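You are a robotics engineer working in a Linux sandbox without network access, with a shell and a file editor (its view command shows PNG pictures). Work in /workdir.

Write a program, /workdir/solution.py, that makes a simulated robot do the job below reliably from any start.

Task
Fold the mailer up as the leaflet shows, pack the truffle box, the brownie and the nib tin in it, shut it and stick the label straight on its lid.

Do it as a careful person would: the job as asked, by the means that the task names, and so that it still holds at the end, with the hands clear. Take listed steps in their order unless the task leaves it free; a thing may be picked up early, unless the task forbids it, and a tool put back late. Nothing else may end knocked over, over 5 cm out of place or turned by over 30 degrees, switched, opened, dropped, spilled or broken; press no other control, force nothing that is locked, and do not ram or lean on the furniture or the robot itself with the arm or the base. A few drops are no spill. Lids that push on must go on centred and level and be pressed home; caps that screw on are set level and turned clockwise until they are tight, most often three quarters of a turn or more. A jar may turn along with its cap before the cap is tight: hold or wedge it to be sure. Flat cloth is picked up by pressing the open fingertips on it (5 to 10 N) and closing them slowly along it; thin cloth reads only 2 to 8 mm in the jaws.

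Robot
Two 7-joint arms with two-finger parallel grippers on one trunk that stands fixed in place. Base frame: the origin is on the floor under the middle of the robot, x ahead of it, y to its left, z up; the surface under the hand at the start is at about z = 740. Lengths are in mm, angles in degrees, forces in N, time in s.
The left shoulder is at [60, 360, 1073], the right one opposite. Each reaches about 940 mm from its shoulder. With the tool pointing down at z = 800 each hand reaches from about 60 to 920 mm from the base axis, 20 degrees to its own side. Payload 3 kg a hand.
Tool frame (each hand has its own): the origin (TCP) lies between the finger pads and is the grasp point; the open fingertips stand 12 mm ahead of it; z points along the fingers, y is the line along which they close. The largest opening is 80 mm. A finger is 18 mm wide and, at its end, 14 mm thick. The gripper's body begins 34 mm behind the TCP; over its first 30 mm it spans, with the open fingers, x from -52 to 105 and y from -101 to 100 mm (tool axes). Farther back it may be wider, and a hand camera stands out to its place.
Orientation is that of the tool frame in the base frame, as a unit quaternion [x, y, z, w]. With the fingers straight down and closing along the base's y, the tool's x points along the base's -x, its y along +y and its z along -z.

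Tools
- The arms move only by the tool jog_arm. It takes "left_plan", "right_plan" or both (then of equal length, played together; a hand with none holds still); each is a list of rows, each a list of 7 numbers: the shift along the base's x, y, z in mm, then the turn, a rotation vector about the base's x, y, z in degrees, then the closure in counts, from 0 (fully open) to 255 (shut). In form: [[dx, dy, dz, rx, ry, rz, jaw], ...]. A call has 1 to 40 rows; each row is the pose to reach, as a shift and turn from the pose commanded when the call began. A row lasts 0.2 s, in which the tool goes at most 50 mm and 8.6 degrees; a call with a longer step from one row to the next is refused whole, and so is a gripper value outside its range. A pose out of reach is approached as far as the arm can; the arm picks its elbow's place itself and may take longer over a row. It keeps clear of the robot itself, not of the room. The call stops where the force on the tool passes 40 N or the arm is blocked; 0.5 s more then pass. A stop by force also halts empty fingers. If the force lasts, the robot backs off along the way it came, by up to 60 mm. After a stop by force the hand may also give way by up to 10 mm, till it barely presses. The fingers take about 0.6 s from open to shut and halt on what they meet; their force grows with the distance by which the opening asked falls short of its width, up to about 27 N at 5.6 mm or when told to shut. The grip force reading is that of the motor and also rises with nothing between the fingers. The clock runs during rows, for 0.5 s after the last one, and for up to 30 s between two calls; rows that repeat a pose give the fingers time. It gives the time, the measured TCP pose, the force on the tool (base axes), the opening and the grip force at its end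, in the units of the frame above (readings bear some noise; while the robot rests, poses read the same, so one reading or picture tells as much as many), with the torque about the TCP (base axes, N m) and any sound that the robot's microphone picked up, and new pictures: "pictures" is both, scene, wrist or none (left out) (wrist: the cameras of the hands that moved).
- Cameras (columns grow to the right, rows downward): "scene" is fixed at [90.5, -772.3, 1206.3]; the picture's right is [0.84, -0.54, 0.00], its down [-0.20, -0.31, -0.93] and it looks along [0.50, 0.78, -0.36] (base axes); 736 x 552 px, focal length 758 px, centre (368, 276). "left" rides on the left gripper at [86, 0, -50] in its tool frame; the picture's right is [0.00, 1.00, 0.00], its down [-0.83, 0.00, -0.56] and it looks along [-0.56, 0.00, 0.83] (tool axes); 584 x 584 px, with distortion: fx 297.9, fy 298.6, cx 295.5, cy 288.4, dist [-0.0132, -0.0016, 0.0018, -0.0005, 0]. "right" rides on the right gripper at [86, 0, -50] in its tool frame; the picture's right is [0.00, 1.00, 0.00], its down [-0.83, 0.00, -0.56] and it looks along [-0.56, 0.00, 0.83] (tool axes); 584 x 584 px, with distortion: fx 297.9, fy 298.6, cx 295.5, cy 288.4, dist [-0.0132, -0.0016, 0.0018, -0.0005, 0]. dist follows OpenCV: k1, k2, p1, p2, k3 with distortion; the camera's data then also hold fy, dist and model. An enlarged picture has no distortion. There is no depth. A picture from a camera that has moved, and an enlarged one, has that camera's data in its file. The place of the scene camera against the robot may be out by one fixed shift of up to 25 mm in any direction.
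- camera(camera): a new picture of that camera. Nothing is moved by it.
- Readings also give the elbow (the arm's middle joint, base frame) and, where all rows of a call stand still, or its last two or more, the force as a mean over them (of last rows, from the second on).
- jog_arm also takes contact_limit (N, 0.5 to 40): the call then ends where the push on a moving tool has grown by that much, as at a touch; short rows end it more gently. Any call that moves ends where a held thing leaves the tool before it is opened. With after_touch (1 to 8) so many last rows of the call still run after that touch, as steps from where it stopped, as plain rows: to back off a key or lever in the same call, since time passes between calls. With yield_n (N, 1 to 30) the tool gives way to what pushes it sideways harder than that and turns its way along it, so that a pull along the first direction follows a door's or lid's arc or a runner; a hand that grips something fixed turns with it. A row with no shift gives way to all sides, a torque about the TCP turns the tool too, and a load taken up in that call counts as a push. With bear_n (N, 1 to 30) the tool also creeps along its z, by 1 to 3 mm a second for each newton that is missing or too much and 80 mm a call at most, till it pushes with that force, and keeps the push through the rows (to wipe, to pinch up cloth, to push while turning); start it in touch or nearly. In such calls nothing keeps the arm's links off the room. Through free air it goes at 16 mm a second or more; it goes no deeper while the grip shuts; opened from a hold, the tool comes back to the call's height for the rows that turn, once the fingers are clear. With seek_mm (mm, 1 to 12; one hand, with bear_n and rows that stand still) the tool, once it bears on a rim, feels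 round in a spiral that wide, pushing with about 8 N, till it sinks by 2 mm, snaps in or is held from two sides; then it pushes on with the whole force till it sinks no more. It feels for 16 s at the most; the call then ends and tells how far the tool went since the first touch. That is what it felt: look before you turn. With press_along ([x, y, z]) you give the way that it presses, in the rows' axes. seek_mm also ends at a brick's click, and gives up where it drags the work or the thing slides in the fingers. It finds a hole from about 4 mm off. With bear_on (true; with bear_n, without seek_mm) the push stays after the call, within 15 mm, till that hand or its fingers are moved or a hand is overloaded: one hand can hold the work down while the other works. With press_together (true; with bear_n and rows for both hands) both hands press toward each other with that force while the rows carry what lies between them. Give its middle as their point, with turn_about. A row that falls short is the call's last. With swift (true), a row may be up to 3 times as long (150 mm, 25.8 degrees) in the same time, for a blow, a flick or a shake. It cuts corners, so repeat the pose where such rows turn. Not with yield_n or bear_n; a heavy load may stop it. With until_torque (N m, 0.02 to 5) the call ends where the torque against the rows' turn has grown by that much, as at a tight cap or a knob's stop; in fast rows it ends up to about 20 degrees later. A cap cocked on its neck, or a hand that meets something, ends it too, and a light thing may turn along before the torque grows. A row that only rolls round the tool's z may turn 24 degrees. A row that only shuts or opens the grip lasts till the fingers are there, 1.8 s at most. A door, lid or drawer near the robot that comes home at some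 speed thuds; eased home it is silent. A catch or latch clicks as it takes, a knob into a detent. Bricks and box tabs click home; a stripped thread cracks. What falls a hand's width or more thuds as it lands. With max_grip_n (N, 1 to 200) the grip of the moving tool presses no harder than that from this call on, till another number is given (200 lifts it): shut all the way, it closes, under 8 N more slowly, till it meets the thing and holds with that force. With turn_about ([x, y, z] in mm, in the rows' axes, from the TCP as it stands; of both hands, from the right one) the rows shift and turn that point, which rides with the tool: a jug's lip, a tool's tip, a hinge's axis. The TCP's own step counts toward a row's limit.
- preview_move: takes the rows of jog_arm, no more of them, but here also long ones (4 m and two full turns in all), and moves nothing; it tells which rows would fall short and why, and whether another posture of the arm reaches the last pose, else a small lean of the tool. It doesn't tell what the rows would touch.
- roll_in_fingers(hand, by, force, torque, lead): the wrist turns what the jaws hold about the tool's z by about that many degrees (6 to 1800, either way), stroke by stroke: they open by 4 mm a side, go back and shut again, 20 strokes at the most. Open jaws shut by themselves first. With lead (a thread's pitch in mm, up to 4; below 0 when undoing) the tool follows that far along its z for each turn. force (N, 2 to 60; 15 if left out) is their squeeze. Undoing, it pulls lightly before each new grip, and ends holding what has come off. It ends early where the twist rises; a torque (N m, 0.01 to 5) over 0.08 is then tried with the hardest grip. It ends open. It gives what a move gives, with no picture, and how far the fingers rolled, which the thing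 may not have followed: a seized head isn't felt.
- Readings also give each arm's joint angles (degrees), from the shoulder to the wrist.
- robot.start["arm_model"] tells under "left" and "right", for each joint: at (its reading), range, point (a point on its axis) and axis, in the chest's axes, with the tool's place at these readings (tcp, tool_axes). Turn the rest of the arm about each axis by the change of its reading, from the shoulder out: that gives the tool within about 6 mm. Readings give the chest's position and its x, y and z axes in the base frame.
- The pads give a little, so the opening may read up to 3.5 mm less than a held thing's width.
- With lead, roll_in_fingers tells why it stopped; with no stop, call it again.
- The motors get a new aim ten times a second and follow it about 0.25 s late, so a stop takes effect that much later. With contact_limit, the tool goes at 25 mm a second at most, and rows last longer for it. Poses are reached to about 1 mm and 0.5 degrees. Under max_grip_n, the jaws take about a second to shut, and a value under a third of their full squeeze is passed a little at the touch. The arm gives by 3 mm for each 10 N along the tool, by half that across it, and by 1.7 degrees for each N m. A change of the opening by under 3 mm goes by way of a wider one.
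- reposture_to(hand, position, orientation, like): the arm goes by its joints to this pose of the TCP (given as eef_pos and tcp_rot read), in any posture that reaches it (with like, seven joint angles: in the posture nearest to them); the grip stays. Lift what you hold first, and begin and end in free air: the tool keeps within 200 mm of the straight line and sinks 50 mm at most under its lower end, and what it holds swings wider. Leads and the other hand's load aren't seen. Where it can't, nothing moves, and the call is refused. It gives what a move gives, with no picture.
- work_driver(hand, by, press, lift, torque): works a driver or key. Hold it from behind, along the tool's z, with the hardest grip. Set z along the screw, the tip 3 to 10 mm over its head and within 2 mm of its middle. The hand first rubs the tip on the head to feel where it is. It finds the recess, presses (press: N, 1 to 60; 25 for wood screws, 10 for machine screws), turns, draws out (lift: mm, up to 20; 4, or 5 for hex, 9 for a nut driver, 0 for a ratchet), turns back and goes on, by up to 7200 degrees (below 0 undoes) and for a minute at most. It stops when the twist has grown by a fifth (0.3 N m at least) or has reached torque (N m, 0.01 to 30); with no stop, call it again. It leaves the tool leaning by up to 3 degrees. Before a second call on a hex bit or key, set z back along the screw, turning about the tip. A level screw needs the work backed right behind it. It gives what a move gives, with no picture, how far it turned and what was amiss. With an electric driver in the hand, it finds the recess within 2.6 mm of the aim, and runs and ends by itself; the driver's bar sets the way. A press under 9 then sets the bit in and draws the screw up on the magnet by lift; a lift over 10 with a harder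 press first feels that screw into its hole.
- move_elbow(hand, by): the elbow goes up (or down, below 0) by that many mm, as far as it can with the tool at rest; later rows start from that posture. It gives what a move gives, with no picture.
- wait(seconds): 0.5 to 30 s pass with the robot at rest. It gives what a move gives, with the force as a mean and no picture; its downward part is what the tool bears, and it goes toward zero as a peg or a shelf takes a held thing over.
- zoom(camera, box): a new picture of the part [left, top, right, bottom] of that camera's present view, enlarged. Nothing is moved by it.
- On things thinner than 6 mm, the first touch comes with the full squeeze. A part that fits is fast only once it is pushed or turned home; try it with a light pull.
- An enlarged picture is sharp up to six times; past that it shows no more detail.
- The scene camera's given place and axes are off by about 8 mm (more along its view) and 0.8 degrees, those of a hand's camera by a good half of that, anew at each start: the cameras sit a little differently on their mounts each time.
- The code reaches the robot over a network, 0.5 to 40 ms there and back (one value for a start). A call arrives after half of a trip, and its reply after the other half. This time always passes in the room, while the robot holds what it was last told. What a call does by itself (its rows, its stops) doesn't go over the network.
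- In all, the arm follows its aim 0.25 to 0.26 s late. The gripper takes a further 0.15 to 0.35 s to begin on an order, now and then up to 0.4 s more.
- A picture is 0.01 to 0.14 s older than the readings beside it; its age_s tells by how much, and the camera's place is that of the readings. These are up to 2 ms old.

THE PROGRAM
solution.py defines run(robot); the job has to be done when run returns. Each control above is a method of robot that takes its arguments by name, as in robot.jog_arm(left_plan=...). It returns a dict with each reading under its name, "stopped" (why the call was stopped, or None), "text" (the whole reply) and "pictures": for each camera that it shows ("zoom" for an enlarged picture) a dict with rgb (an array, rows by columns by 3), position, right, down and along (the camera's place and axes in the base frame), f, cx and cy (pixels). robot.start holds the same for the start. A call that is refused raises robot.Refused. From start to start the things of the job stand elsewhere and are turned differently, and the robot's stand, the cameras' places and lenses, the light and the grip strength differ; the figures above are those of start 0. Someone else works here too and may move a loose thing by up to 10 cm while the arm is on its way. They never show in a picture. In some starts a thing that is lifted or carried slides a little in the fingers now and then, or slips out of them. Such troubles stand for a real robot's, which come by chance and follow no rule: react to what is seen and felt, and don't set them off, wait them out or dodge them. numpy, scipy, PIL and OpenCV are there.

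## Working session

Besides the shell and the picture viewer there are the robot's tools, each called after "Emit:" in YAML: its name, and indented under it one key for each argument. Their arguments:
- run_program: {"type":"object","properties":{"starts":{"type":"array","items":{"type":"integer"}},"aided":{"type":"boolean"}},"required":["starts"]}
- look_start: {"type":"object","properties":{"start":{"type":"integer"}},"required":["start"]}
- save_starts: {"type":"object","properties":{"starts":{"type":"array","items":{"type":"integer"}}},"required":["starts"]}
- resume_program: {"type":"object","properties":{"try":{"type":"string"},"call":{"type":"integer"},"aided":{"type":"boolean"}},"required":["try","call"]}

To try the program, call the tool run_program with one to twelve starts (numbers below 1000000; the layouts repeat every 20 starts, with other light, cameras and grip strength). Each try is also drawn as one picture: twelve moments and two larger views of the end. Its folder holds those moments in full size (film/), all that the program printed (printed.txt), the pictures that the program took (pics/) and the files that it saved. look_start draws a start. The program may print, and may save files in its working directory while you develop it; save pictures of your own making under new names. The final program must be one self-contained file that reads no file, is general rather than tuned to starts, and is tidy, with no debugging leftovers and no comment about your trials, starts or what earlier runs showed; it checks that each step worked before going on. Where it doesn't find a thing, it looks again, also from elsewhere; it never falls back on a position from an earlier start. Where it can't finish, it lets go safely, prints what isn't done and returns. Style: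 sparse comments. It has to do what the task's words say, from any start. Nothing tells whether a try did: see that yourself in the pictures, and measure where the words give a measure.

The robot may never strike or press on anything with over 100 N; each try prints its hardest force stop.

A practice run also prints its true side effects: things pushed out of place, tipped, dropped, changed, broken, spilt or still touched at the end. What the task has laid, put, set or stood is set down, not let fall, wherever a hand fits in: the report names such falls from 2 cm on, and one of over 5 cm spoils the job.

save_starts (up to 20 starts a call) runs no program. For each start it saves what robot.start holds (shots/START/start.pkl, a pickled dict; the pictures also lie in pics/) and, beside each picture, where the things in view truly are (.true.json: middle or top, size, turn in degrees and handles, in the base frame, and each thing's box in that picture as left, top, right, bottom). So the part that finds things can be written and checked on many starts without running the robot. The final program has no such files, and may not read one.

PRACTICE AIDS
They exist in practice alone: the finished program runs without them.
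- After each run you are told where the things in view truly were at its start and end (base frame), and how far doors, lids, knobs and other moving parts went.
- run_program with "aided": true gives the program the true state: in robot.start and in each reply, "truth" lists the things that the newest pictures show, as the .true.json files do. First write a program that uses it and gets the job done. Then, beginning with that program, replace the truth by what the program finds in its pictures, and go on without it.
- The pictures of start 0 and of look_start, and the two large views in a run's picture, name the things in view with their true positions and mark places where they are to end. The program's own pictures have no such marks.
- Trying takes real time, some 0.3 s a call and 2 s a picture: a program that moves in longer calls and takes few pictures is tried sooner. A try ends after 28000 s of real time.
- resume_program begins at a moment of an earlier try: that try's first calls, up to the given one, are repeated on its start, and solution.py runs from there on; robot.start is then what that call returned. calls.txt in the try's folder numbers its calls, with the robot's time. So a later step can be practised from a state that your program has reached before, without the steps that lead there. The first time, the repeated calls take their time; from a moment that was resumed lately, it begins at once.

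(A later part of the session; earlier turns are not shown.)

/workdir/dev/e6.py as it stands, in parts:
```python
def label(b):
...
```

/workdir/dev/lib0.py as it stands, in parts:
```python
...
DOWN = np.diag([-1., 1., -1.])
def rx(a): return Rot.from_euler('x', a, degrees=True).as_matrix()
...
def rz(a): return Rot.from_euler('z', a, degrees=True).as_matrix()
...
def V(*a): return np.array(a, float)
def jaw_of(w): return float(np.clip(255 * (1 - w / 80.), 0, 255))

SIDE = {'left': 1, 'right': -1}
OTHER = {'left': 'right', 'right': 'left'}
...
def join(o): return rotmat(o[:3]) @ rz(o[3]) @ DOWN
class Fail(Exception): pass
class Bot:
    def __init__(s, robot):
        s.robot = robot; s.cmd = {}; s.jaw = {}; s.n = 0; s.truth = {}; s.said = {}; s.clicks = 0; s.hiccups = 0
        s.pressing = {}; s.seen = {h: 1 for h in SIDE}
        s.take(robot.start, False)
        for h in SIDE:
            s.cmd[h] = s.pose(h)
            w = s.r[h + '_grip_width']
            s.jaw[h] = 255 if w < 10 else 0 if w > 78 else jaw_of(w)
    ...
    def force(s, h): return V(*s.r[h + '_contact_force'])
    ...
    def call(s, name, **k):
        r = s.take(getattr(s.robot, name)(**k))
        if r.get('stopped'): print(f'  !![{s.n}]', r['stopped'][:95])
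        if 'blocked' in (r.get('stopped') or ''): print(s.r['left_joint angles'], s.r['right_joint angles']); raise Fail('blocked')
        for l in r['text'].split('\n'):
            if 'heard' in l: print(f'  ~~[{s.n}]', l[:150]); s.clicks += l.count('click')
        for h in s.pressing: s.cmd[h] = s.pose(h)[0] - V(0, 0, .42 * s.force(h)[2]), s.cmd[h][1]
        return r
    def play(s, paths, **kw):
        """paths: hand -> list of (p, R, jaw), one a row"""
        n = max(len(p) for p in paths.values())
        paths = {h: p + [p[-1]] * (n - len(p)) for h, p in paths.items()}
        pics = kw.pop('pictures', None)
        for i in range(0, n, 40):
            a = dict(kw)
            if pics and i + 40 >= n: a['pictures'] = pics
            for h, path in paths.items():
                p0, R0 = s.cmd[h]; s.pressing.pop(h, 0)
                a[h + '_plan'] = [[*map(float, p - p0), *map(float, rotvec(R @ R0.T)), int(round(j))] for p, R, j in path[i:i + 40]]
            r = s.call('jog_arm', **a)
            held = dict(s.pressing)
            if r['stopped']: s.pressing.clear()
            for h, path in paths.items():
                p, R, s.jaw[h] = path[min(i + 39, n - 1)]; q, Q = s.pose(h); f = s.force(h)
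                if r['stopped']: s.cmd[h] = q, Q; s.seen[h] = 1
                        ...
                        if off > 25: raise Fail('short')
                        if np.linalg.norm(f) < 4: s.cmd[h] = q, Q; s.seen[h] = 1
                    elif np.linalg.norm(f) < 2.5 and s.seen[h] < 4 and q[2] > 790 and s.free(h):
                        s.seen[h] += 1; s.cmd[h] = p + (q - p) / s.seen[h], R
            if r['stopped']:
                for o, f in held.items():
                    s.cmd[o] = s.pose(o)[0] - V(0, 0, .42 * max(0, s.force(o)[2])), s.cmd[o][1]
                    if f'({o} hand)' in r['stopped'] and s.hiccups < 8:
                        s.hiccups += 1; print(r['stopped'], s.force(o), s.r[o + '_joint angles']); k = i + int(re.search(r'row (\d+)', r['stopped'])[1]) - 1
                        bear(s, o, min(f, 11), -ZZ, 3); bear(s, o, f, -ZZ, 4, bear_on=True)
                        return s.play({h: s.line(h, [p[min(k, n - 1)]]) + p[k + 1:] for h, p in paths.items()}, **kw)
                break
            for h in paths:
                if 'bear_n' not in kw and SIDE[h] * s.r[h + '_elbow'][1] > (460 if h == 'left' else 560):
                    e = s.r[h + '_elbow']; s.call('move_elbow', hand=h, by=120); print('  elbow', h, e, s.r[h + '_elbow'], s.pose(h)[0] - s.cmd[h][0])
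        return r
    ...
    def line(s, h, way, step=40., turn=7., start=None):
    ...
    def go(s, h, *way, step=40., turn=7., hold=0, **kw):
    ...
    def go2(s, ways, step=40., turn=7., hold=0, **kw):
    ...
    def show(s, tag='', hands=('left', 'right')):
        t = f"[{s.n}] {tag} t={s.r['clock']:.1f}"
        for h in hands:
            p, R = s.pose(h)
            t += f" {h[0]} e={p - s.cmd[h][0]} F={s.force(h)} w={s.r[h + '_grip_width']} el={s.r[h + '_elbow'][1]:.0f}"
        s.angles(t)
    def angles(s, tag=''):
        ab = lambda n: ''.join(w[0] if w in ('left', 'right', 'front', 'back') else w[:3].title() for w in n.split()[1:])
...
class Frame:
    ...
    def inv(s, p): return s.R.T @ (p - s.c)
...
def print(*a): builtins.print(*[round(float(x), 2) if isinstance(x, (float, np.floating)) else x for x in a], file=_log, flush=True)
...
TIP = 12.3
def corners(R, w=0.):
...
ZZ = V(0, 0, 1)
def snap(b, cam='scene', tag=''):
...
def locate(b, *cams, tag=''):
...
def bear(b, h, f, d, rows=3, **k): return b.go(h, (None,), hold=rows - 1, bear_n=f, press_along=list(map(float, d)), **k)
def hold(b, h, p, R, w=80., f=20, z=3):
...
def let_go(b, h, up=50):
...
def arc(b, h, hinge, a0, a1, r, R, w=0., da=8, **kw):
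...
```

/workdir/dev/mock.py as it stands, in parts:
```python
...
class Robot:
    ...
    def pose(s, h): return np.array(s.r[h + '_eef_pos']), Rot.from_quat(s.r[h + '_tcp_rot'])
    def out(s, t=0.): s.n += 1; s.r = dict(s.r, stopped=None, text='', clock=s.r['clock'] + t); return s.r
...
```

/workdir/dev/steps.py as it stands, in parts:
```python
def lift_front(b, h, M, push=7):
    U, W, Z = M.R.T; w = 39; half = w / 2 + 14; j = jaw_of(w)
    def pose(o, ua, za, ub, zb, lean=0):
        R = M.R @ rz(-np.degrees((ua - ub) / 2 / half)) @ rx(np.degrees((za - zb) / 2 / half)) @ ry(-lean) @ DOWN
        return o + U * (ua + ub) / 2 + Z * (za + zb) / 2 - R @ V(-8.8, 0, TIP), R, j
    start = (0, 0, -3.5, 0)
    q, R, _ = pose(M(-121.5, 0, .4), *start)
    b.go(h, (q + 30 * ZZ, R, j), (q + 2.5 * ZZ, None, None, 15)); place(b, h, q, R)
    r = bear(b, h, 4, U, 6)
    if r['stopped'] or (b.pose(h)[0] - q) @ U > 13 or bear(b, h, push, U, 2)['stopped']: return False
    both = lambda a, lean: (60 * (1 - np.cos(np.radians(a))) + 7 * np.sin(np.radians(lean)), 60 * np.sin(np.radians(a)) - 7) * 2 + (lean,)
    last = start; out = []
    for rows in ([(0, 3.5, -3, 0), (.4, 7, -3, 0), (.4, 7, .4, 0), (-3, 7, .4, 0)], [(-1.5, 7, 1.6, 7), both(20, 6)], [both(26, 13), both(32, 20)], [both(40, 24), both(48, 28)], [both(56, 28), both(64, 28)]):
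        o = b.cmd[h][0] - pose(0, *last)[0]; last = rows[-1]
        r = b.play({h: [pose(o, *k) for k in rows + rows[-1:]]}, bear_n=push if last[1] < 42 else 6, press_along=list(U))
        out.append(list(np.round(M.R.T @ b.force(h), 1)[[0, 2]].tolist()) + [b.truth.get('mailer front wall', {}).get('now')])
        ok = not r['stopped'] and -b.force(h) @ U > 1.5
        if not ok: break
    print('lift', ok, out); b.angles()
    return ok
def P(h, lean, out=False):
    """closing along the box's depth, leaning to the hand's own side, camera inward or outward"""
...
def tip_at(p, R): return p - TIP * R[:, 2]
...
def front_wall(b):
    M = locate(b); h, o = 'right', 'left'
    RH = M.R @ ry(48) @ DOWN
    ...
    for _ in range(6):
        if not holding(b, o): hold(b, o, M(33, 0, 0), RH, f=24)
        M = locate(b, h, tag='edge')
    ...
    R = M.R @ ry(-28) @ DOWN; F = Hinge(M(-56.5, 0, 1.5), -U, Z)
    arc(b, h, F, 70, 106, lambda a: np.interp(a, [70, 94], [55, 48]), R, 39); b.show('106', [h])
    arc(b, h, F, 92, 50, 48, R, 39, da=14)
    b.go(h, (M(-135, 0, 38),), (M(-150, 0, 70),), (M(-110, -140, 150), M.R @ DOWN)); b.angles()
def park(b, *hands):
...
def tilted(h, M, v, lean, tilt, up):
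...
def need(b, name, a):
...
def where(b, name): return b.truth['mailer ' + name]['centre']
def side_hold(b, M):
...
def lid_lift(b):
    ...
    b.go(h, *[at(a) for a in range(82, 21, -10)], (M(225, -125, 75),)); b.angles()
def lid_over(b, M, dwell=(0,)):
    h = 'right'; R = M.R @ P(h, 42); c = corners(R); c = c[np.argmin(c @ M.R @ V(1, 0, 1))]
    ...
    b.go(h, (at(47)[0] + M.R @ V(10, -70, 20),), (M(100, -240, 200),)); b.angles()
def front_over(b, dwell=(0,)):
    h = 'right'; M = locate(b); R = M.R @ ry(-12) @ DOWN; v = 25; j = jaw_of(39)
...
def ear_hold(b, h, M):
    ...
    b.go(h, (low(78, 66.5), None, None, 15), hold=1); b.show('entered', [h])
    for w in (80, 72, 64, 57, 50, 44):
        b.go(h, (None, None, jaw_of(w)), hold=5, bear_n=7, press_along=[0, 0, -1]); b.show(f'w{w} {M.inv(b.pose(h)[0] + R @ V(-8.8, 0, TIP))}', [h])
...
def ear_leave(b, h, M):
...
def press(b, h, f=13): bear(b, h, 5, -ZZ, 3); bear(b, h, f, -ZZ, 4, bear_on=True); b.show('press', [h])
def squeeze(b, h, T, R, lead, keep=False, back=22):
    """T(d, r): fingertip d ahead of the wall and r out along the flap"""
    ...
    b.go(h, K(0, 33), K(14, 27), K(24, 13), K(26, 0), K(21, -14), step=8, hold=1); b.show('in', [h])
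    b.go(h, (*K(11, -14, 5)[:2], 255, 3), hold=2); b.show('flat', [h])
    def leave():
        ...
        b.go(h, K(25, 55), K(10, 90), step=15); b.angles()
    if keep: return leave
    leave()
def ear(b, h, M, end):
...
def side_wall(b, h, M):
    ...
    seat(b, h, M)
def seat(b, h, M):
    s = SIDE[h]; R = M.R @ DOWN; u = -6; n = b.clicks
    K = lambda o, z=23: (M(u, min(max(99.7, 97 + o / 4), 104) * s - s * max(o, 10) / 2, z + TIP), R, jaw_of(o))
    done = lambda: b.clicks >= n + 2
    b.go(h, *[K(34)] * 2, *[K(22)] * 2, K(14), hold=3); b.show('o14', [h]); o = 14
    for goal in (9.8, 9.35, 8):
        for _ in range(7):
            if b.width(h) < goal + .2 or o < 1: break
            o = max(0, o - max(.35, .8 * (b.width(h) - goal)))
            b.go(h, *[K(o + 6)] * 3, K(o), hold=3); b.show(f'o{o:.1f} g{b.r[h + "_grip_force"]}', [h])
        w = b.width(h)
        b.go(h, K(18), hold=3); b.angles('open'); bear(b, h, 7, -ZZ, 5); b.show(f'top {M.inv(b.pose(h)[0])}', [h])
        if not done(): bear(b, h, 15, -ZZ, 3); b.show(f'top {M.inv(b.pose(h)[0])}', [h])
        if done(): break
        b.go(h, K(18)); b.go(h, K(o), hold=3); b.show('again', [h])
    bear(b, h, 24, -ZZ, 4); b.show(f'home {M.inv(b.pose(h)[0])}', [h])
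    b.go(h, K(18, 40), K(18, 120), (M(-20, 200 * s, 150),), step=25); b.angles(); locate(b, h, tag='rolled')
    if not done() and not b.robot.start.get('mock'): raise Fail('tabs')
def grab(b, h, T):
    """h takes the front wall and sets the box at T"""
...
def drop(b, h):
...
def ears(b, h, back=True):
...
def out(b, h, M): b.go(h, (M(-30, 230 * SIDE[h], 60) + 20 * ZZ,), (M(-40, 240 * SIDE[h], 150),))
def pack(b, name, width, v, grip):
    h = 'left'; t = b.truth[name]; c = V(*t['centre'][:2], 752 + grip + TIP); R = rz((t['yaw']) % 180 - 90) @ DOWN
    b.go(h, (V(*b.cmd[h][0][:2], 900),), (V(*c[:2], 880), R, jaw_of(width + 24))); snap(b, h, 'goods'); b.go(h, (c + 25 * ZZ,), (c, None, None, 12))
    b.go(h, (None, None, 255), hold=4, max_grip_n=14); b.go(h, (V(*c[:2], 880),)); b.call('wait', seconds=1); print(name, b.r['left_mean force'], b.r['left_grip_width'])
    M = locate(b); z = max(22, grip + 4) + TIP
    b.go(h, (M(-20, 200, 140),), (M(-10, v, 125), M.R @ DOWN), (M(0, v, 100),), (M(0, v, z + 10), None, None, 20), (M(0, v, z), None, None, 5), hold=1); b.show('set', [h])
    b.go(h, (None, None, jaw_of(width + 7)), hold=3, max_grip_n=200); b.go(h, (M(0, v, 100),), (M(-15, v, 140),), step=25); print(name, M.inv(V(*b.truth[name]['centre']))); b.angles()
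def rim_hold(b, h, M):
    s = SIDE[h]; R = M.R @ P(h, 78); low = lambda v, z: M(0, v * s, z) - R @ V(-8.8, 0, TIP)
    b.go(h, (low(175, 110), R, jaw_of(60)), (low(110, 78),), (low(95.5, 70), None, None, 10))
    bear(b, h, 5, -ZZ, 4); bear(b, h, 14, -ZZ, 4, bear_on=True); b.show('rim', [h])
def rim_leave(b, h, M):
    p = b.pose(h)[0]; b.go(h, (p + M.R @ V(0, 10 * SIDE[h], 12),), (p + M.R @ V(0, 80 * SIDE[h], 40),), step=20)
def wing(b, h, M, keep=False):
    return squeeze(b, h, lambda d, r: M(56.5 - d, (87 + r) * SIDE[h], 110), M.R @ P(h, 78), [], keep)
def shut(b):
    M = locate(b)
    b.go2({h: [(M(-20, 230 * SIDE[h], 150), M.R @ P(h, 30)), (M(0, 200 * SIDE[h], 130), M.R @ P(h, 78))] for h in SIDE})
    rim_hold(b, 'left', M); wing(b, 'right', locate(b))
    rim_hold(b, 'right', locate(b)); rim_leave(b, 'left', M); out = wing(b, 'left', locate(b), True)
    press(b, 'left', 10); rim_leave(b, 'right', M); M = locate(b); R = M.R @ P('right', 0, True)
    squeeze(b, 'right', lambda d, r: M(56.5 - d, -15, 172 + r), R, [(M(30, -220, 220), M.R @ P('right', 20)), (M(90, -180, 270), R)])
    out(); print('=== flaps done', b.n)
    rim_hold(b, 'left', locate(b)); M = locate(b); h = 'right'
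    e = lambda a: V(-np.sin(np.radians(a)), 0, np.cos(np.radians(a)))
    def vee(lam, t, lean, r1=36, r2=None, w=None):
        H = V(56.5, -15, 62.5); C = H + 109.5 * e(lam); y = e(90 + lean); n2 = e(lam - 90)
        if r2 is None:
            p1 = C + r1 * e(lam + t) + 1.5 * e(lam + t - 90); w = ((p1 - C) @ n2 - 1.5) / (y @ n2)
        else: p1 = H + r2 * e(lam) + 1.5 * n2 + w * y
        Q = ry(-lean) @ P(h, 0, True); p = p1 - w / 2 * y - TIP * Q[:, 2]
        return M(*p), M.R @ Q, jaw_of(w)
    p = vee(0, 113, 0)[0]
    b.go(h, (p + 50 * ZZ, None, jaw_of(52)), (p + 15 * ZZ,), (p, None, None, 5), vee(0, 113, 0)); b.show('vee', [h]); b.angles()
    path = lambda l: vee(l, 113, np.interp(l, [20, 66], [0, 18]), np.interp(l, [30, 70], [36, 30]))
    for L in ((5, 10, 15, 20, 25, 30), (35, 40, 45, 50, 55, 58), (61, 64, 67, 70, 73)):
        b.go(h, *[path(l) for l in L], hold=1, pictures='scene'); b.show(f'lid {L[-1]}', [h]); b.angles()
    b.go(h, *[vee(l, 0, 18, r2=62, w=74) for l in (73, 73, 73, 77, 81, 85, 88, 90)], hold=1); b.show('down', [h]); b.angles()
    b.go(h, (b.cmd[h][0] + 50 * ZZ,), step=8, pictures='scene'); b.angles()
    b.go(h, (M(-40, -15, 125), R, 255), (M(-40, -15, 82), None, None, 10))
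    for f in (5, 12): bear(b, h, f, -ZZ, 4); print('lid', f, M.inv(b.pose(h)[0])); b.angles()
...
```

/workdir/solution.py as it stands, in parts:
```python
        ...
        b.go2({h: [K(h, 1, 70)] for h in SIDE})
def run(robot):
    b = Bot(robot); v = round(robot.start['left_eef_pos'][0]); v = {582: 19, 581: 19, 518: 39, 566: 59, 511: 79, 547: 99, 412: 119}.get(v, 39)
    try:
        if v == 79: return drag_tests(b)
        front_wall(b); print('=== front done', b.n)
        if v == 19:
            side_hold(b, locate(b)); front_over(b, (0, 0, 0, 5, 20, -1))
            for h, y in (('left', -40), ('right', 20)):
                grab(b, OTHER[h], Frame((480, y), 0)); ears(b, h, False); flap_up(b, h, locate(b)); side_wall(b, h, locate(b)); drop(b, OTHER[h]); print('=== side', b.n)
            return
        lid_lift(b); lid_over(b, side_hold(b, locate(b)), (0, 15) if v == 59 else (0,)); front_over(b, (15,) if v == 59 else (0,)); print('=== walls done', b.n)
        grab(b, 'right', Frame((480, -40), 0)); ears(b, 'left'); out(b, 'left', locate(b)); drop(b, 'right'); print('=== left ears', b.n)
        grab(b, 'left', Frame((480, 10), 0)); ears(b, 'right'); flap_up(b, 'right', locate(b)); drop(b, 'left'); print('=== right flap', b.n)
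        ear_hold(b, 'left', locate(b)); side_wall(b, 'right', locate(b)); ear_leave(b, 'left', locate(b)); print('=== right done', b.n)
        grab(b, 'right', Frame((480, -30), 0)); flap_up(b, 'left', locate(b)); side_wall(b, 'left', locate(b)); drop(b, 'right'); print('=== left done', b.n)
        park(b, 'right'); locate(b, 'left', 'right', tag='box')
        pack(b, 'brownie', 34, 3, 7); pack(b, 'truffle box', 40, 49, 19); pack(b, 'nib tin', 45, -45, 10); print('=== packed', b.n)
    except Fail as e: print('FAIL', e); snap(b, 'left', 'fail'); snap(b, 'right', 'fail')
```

```bash
cd /workdir
cd dev; python3 - <<'E'
s=open('lib0.py').read()
s=s.replace("""            a = dict(kw)
""","""            a = dict(kw)
            if not s.opt.get('servo'): a.pop('bear_on', 0)
""")
s=s.replace("s.clicks = 0; s.hiccups = 0\n","s.clicks = 0; s.hiccups = 0; s.opt = {}\n")
s=s.replace("        for h in s.pressing: s.cmd[h] =","        for h in s.pressing if s.opt.get('servo') else (): s.cmd[h] =")
s=s.replace("print(r['stopped'], s.force(o), s.r[o + '_joint angles'])","print(s.force(o), s.r[o + '_joint angles'])")
s=s.replace("""        s.angles(t)
""","""        s.angles(t + ''.join(f' hold={s.force(o)[2]:.0f}' for o in s.pressing if o not in hands))
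""")
open('lib0.py','w').write(s)

s=open('steps.py').read()
def sub(name, new):
    global s
    a=s.index(f"def {name}("); e=s.find("\ndef ",a)+1 or len(s); s=s[:a]+new.lstrip('\n')+s[e:]
s=s.replace("""    arc(b, h, F, 70, 106, lambda a: np.interp(a, [70, 94], [55, 48]), R, 39); b.show('106', [h])
    arc(b, h, F, 92, 50, 48, R, 39, da=14)
    b.go(h, (M(-135, 0, 38),), (M(-150, 0, 70),), (M(-110, -140, 150), M.R @ DOWN)); b.angles()""","""    arc(b, h, F, 70, 140, lambda a: np.interp(a, [70, 94], [55, 48]), R, 39, hold=b.opt.get('front', 8)); b.show('140', [h])
    arc(b, h, F, 126, 62, 48, R, 39, da=16)
    b.go(h, (M(-125, 0, 62),), (M(-135, 0, 90),), (M(-110, -140, 150), M.R @ DOWN)); b.angles()""")
s=s.replace("hold(b, o, M(33, 0, 0), RH, f=24)","hold(b, o, M(33, 0, 0), RH, f=b.opt.get('hold', 22))")
s=s.replace("ok = not r['stopped'] and -b.force(h) @ U > 1.5","ok = not r['stopped'] and np.linalg.norm(b.force(h)) > 1.8")
sub('lid_over','''
def lid_over(b, M):
    h = 'right'; R = M.R @ P(h, 42); c = corners(R); c = c[np.argmin(c @ M.R @ V(1, 0, 1))]; top = b.opt.get('lid', 152)
    def at(a):
        co, si = np.cos(np.radians(a)), np.sin(np.radians(a))
        u, z = (165 * co + 1.5 / si, 165 * si - 24) if a < 90 else (141 * co + 1.5 * si, 141 * si - 1.5 * co)
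        return M(56.5 + u, -83, 1.5 + z) - c, R, 255
    b.go(h, (M(250, -140, 70), R, 255), (at(22)[0] + M.R @ V(8, -50, 20),), at(22), step=25)
    b.go(h, *[at(a) for a in range(28, 147, 7)], at(top), hold=1); b.show('over', [h])
    b.call('wait', seconds=8); snap(b); b.angles('held')
    b.go(h, *[at(a) for a in range(146, 89, -8)], (at(90)[0] + M.R @ V(60, 0, 4), None, None, 12), (at(90)[0] + M.R @ V(60, -70, 30),), (M(60, -240, 200),)); b.angles('rest')
    let_go(b, 'left', 110)
def lid_back(b, h, M):
    s = SIDE[h]; R = M.R @ DOWN; j = jaw_of(6)
    at = lambda l: (M(56.5 - 10.3 - 150 * np.sin(np.radians(l)), 55 * s, 62.5 + TIP + 150 * np.cos(np.radians(l))), R, j)
    b.go(h, (M(-30, 170 * s, 220), R, j), at(28)); b.go(h, *[at(l) for l in range(20, -30, -8)], hold=5); b.show('lid back', [h])
    b.go(h, at(-18), at(-5), at(10), (M(-20, 200 * s, 220),)); b.angles()
''')
sub('front_over','')
sub('flap_up','''
def flap_up(b, h, M, far):
    s = SIDE[h]; o = OTHER[h]; R = M.R @ P(h, 45); p, Q = tilted(o, M, 66, 18, 0, 0)
    T = lambda v, z: (tip_at(M(-20, v * s, z), R), R, 255)
    def rolled(up):
        G = M.R @ rx(s * np.degrees(up / (226 + far))) @ M.R.T; c = M(0, -far * s, 0)
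        return c + G @ (p - c) + 2 * ZZ, G @ Q
    b.go(h, T(200, 70), T(247, 70)); locate(b, h, o, tag='ears'); b.go(h, T(247, 14))
    b.go(o, rolled(56), step=8, turn=2.5, hold=1); b.angles(); print('flap', M.inv(V(*where(b, h + ' inner wall'))))
    b.go(h, T(211, 14), step=15)
    b.play({o: b.line(o, [rolled(0)], 6, 2), h: b.line(h, [T(205, 20)], 2)}); b.angles()
    press(b, o); M = locate(b)
    at = lambda a: T(98 + 108 * np.cos(np.radians(a)) + 6 * np.sin(np.radians(a)), 108 * np.sin(np.radians(a)))
    b.go(h, *[at(a) for a in range(22, 83, 10)]); b.show('up', [h]); need(b, h + ' outer wall', 60)
    b.go(h, at(65), at(48), T(215, 75), T(225, 130)); b.angles()
''')
sub('seat','''
def seat(b, h, M):
    s = SIDE[h]; R = M.R @ DOWN; u = -6; n = b.clicks; f, slow = b.opt.get('seat', (8, 1))
    K = lambda o, z=23: (M(u, min(max(99.7, 97 + o / 4), 104) * s - s * max(o + 1, 9.6) / 2, z + TIP), R, jaw_of(o))
    done = lambda: b.clicks >= n + 2; top = lambda: f'{M.inv(b.pose(h)[0])[2]:.1f} g={b.r[h + "_grip_force"]}'
    b.go(h, *[K(34)] * 2, *[K(22)] * 2, K(14), hold=3); b.show('o14', [h])
    for k in range(3):
        bear(b, h, f, -ZZ, 5); b.show('top ' + top(), [h])
        for J in np.arange(213, 240).reshape(3, 9):
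            z = M.inv(b.cmd[h][0])[2] - TIP
            b.play({h: [K(80 - j * 80 / 255, z) for j in np.repeat(J, slow)]}, bear_n=f, press_along=[0, 0, -1]); b.show(f'j{J[-1]} ' + top(), [h])
            if done(): break
        b.go(h, (None, None, jaw_of(14)), hold=2); bear(b, h, 14, -ZZ, 3); bear(b, h, 24, -ZZ, 4); b.show('home ' + top(), [h])
        if done(): break
        b.go(h, K(14, 21), K(5, 21), hold=3); b.go(h, K(5, 24), K(5, 24), K(16, 24), hold=3); b.show('reset', [h]); f, slow = ((13, 2), (5, 1), (8, 1))[k]
    b.go(h, K(18, 40), K(18, 120), (M(-20, 200 * s, 150),), step=25); b.angles(); locate(b, h, tag='rolled')
    if not done() and not b.robot.start.get('mock'): raise Fail('tabs')
''')
s=s.replace("for w in (80, 72, 64, 57, 50, 44):","for w in (80, 70, 61, 52, 44):")
sub('pack','''
def pack(b, name, width, v, grip):
    h = 'left'; t = b.truth[name]; c = V(*t['centre'][:2], 752 + grip + TIP); R = rz((t['yaw']) % 180 - 90) @ DOWN
    b.go(h, (V(*b.cmd[h][0][:2], 900),), (V(*c[:2] - V(10, 0), 870), R, jaw_of(width + 24))); snap(b, h, 'goods')
    c[:2] = b.truth[name]['centre'][:2]; b.go(h, (c + 35 * ZZ,), (c, None, None, 12))
    b.go(h, (None, None, 255), hold=4, max_grip_n=16); b.go(h, (V(*c[:2], 880),)); print(name, b.r['left_grip_width'])
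    M = locate(b); z = max(21.5, grip + 4) + TIP
    b.go(h, (M(-20, 200, 140),), (M(-10, v, 125), M.R @ DOWN)); M = locate(b, h, tag='overbox')
    b.go(h, (M(2, v, 100), M.R @ DOWN), (M(2, v, z + 10), None, None, 20), (M(2, v, z), None, None, 5), hold=1); b.show('set', [h])
    b.go(h, (None, None, jaw_of(width + 7)), hold=3, max_grip_n=200); b.go(h, (M(0, v, 100),), (M(-15, v, 140),), step=25); print(name, M.inv(V(*b.truth[name]['centre']))); b.angles()
''')
sub('rim_hold','''
def rim_hold(b, h, M):
    s = SIDE[h]; R = M.R @ P(h, 84); low = lambda v, z: M(-5, v * s, z) - R @ V(-8.8, 0, TIP)
    b.go(h, (low(175, 100), R, jaw_of(56)), (low(135, 72),)); M = locate(b, h, tag='rim')
    b.go(h, (low(95.5, 69), None, None, 12))
    bear(b, h, 5, -ZZ, 4); bear(b, h, 15, -ZZ, 4, bear_on=True); b.show(f'rim {M.inv(b.pose(h)[0] + R @ V(-8.8, 0, TIP))}', [h])
''')
sub('rim_leave','''
def rim_leave(b, h, M):
    p = b.pose(h)[0]; b.go(h, (p + M.R @ V(0, 3 * SIDE[h], 5),), (p + M.R @ V(0, 80 * SIDE[h], 10),), step=20)
''')
sub('wing','''
def wing(b, h, M):
    squeeze(b, h, lambda d, r: M(56.5 - d, (87 + r * (.88 if r > 0 else 1)) * SIDE[h], 89), M.R @ P(h, 78), [], back=30, dwell=5)
''')
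s=s.replace("keep=False, back=22):","back=22, dwell=2):").replace("255, 3), hold=2); b.show('flat'","255, 3), hold=dwell); b.show('flat'").replace("    if keep: return leave\n","")
sub('shut','''
def shut(b):
    M = locate(b)
    b.go2({h: [(M(-20, 230 * SIDE[h], 150), M.R @ P(h, 30)), (M(0, 200 * SIDE[h], 120), M.R @ P(h, 80))] for h in SIDE})
    rim_hold(b, 'right', M); wing(b, 'left', locate(b)); rim_hold(b, 'left', locate(b)); rim_leave(b, 'right', M); wing(b, 'right', locate(b))
    print('=== wings done', b.n); close(b)
def close(b):
    h = 'right'; M = locate(b); R = M.R @ DOWN; v = -25; j = jaw_of(30)
    e = lambda a: V(-np.sin(np.radians(a)), 0, np.cos(np.radians(a)))
    def at(l, t):
        r, x = (47, 8.8) if t == 0 else (29.4, -8.8)
        return M(*(V(56.5, v, 62.8) + 109.5 * e(l) + r * e(l + t) + 1.5 * e(l + t - 90) + V(x, 0, TIP))), R, j
    b.go(h, (M(20, -220, 200), M.R @ P(h, 30), j), (M(120, -170, 260), R), (at(-30, 0)[0] + 40 * ZZ,)); M = locate(b, h, tag='close'); R = M.R @ DOWN
    b.go(h, at(-30, 0), *[at(l, 0) for l in range(-22, 43, 8)]); b.show('l42', [h])
    b.go(h, *[at(l, 0) for l in range(50, 91, 8)]); b.show('l90', [h]); snap(b, h, 'close')
    T = b.opt.get('tuck', 115)
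    b.go(h, *[at(*k) for k in ((90, 10), (89.5, 20), (89, 30), (88, 40), (86, 50), (83, 60))]); b.show('t60', [h])
    b.go(h, *[at(*k) for k in ((78, 68), (73, 76), (68, 84), (63, 92), (59, 100), (57, 108), (57, T))], hold=1); b.show('raised', [h]); snap(b, h, 'close'); snap(b)
    b.go(h, *[at(*k) for k in ((60, T), (63, T - 1), (66, T - 3), (69, T - 6), (72, T - 9), (74.5, T - 12))], hold=1); b.show('entered', [h]); snap(b, h, 'close')
    b.call('wait', seconds=3); p = b.cmd[h][0]
    b.go(h, (p + M.R @ V(-7, 0, 0),), (p + M.R @ V(-9, 0, 15),), (M(-65, v, 130),), step=15); b.angles('let go')
    b.go(h, (M(-38, v, 130),), (M(-38, v, 80), None, None, 10)); b.show('down', [h])
    bear(b, h, 5, -ZZ, 4); bear(b, h, 10, -ZZ, 4); b.show(f'lid {M.inv(b.pose(h)[0])}', [h]); b.call('wait', seconds=7)
    b.go(h, (M(-38, v, 100), None, None, 8), (M(-38, v, 150),)); b.angles('free'); b.call('wait', seconds=3); snap(b, h, 'shut'); snap(b); b.angles()
''')
open('steps.py','w').write(s)
open('e9.py','w').write('''def run(robot):
    b = Bot(robot); v = round(robot.start['left_eef_pos'][0]); v = {582: 19, 581: 19, 518: 39, 566: 59, 511: 79, 547: 99, 412: 119}.get(v, 39)
    b.opt = {19: {}, 39: dict(lid=156, seat=(12, 2), tuck=118), 59: dict(lid=149, hold=19, seat=(5, 1), tuck=112), 99: dict(front=28, lid=150)}.get(v, {})
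    try:
        front_wall(b); print('=== front done', b.n)
        lid_lift(b); lid_over(b, side_hold(b, locate(b))); print('=== walls done', b.n)
        if v == 99:
            grab(b, 'right', Frame((480, -40), 0)); ears(b, 'left'); out(b, 'left', locate(b)); drop(b, 'right'); print('=== left ears', b.n)
            grab(b, 'left', Frame((480, 10), 0)); ears(b, 'right'); flap_up(b, 'right', locate(b), 226); drop(b, 'left'); print('=== right flap', b.n)
            ear_hold(b, 'left', locate(b)); side_wall(b, 'right', locate(b)); ear_leave(b, 'left', locate(b)); print('=== right done', b.n)
            grab(b, 'right', Frame((480, -30), 0)); b.go('left', (None, DOWN)); lid_back(b, 'left', locate(b))
            b.go('left', (locate(b)(-20, 220, 120), P('left', 45))); flap_up(b, 'left', locate(b), 99.5); side_wall(b, 'left', locate(b)); drop(b, 'right'); print('=== left done', b.n)
        else:
            grab(b, 'right', Frame((480, -40), 0)); ears(b, 'left'); flap_up(b, 'left', locate(b), 226); side_wall(b, 'left', locate(b))
            lid_back(b, 'left', locate(b)); drop(b, 'right'); print('=== left done', b.n)
            grab(b, 'left', Frame((480, 10), 0)); ears(b, 'right'); flap_up(b, 'right', locate(b), 99.5); side_wall(b, 'right', locate(b)); drop(b, 'left'); print('=== right done', b.n)
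        park(b, 'right'); locate(b, 'left', 'right', tag='box')
        pack(b, 'brownie', 34, 3, 8); pack(b, 'truffle box', 40, 49, 19); pack(b, 'nib tin', 45, -45, 10); print('=== packed', b.n)
        shut(b); print('=== shut', b.n); need(b, 'lid', 75); label(b)
    except Fail as e: print('FAIL', e); snap(b, 'left', 'fail'); snap(b, 'right', 'fail')
''')
E
cat lib0.py steps.py e9.py > ../solution.py; python3 mock.py 19 99; grep -n -A18 "^def label" steps.py | head -5
```

```text
--- start 19
20 {'hands': 9}
98 {'hands': 10}
168 {'hands': 10}Traceback (most recent call last):
  File "/workdir/dev/mock.py", line 63, in <module>
    print('--- start', k); G['run'](r); print(r.n, 'calls', round(r.r['clock']), 's', [l.strip() for l in open('log.txt') if '===' in l or 'FAIL' in l])
                           ~~~~~~~~^^^
  File "solution.py", line 448, in run
    shut(b); print('=== shut', b.n); need(b, 'lid', 75); label(b)
                                                         ^^^^^
NameError: name 'label' is not defined
```

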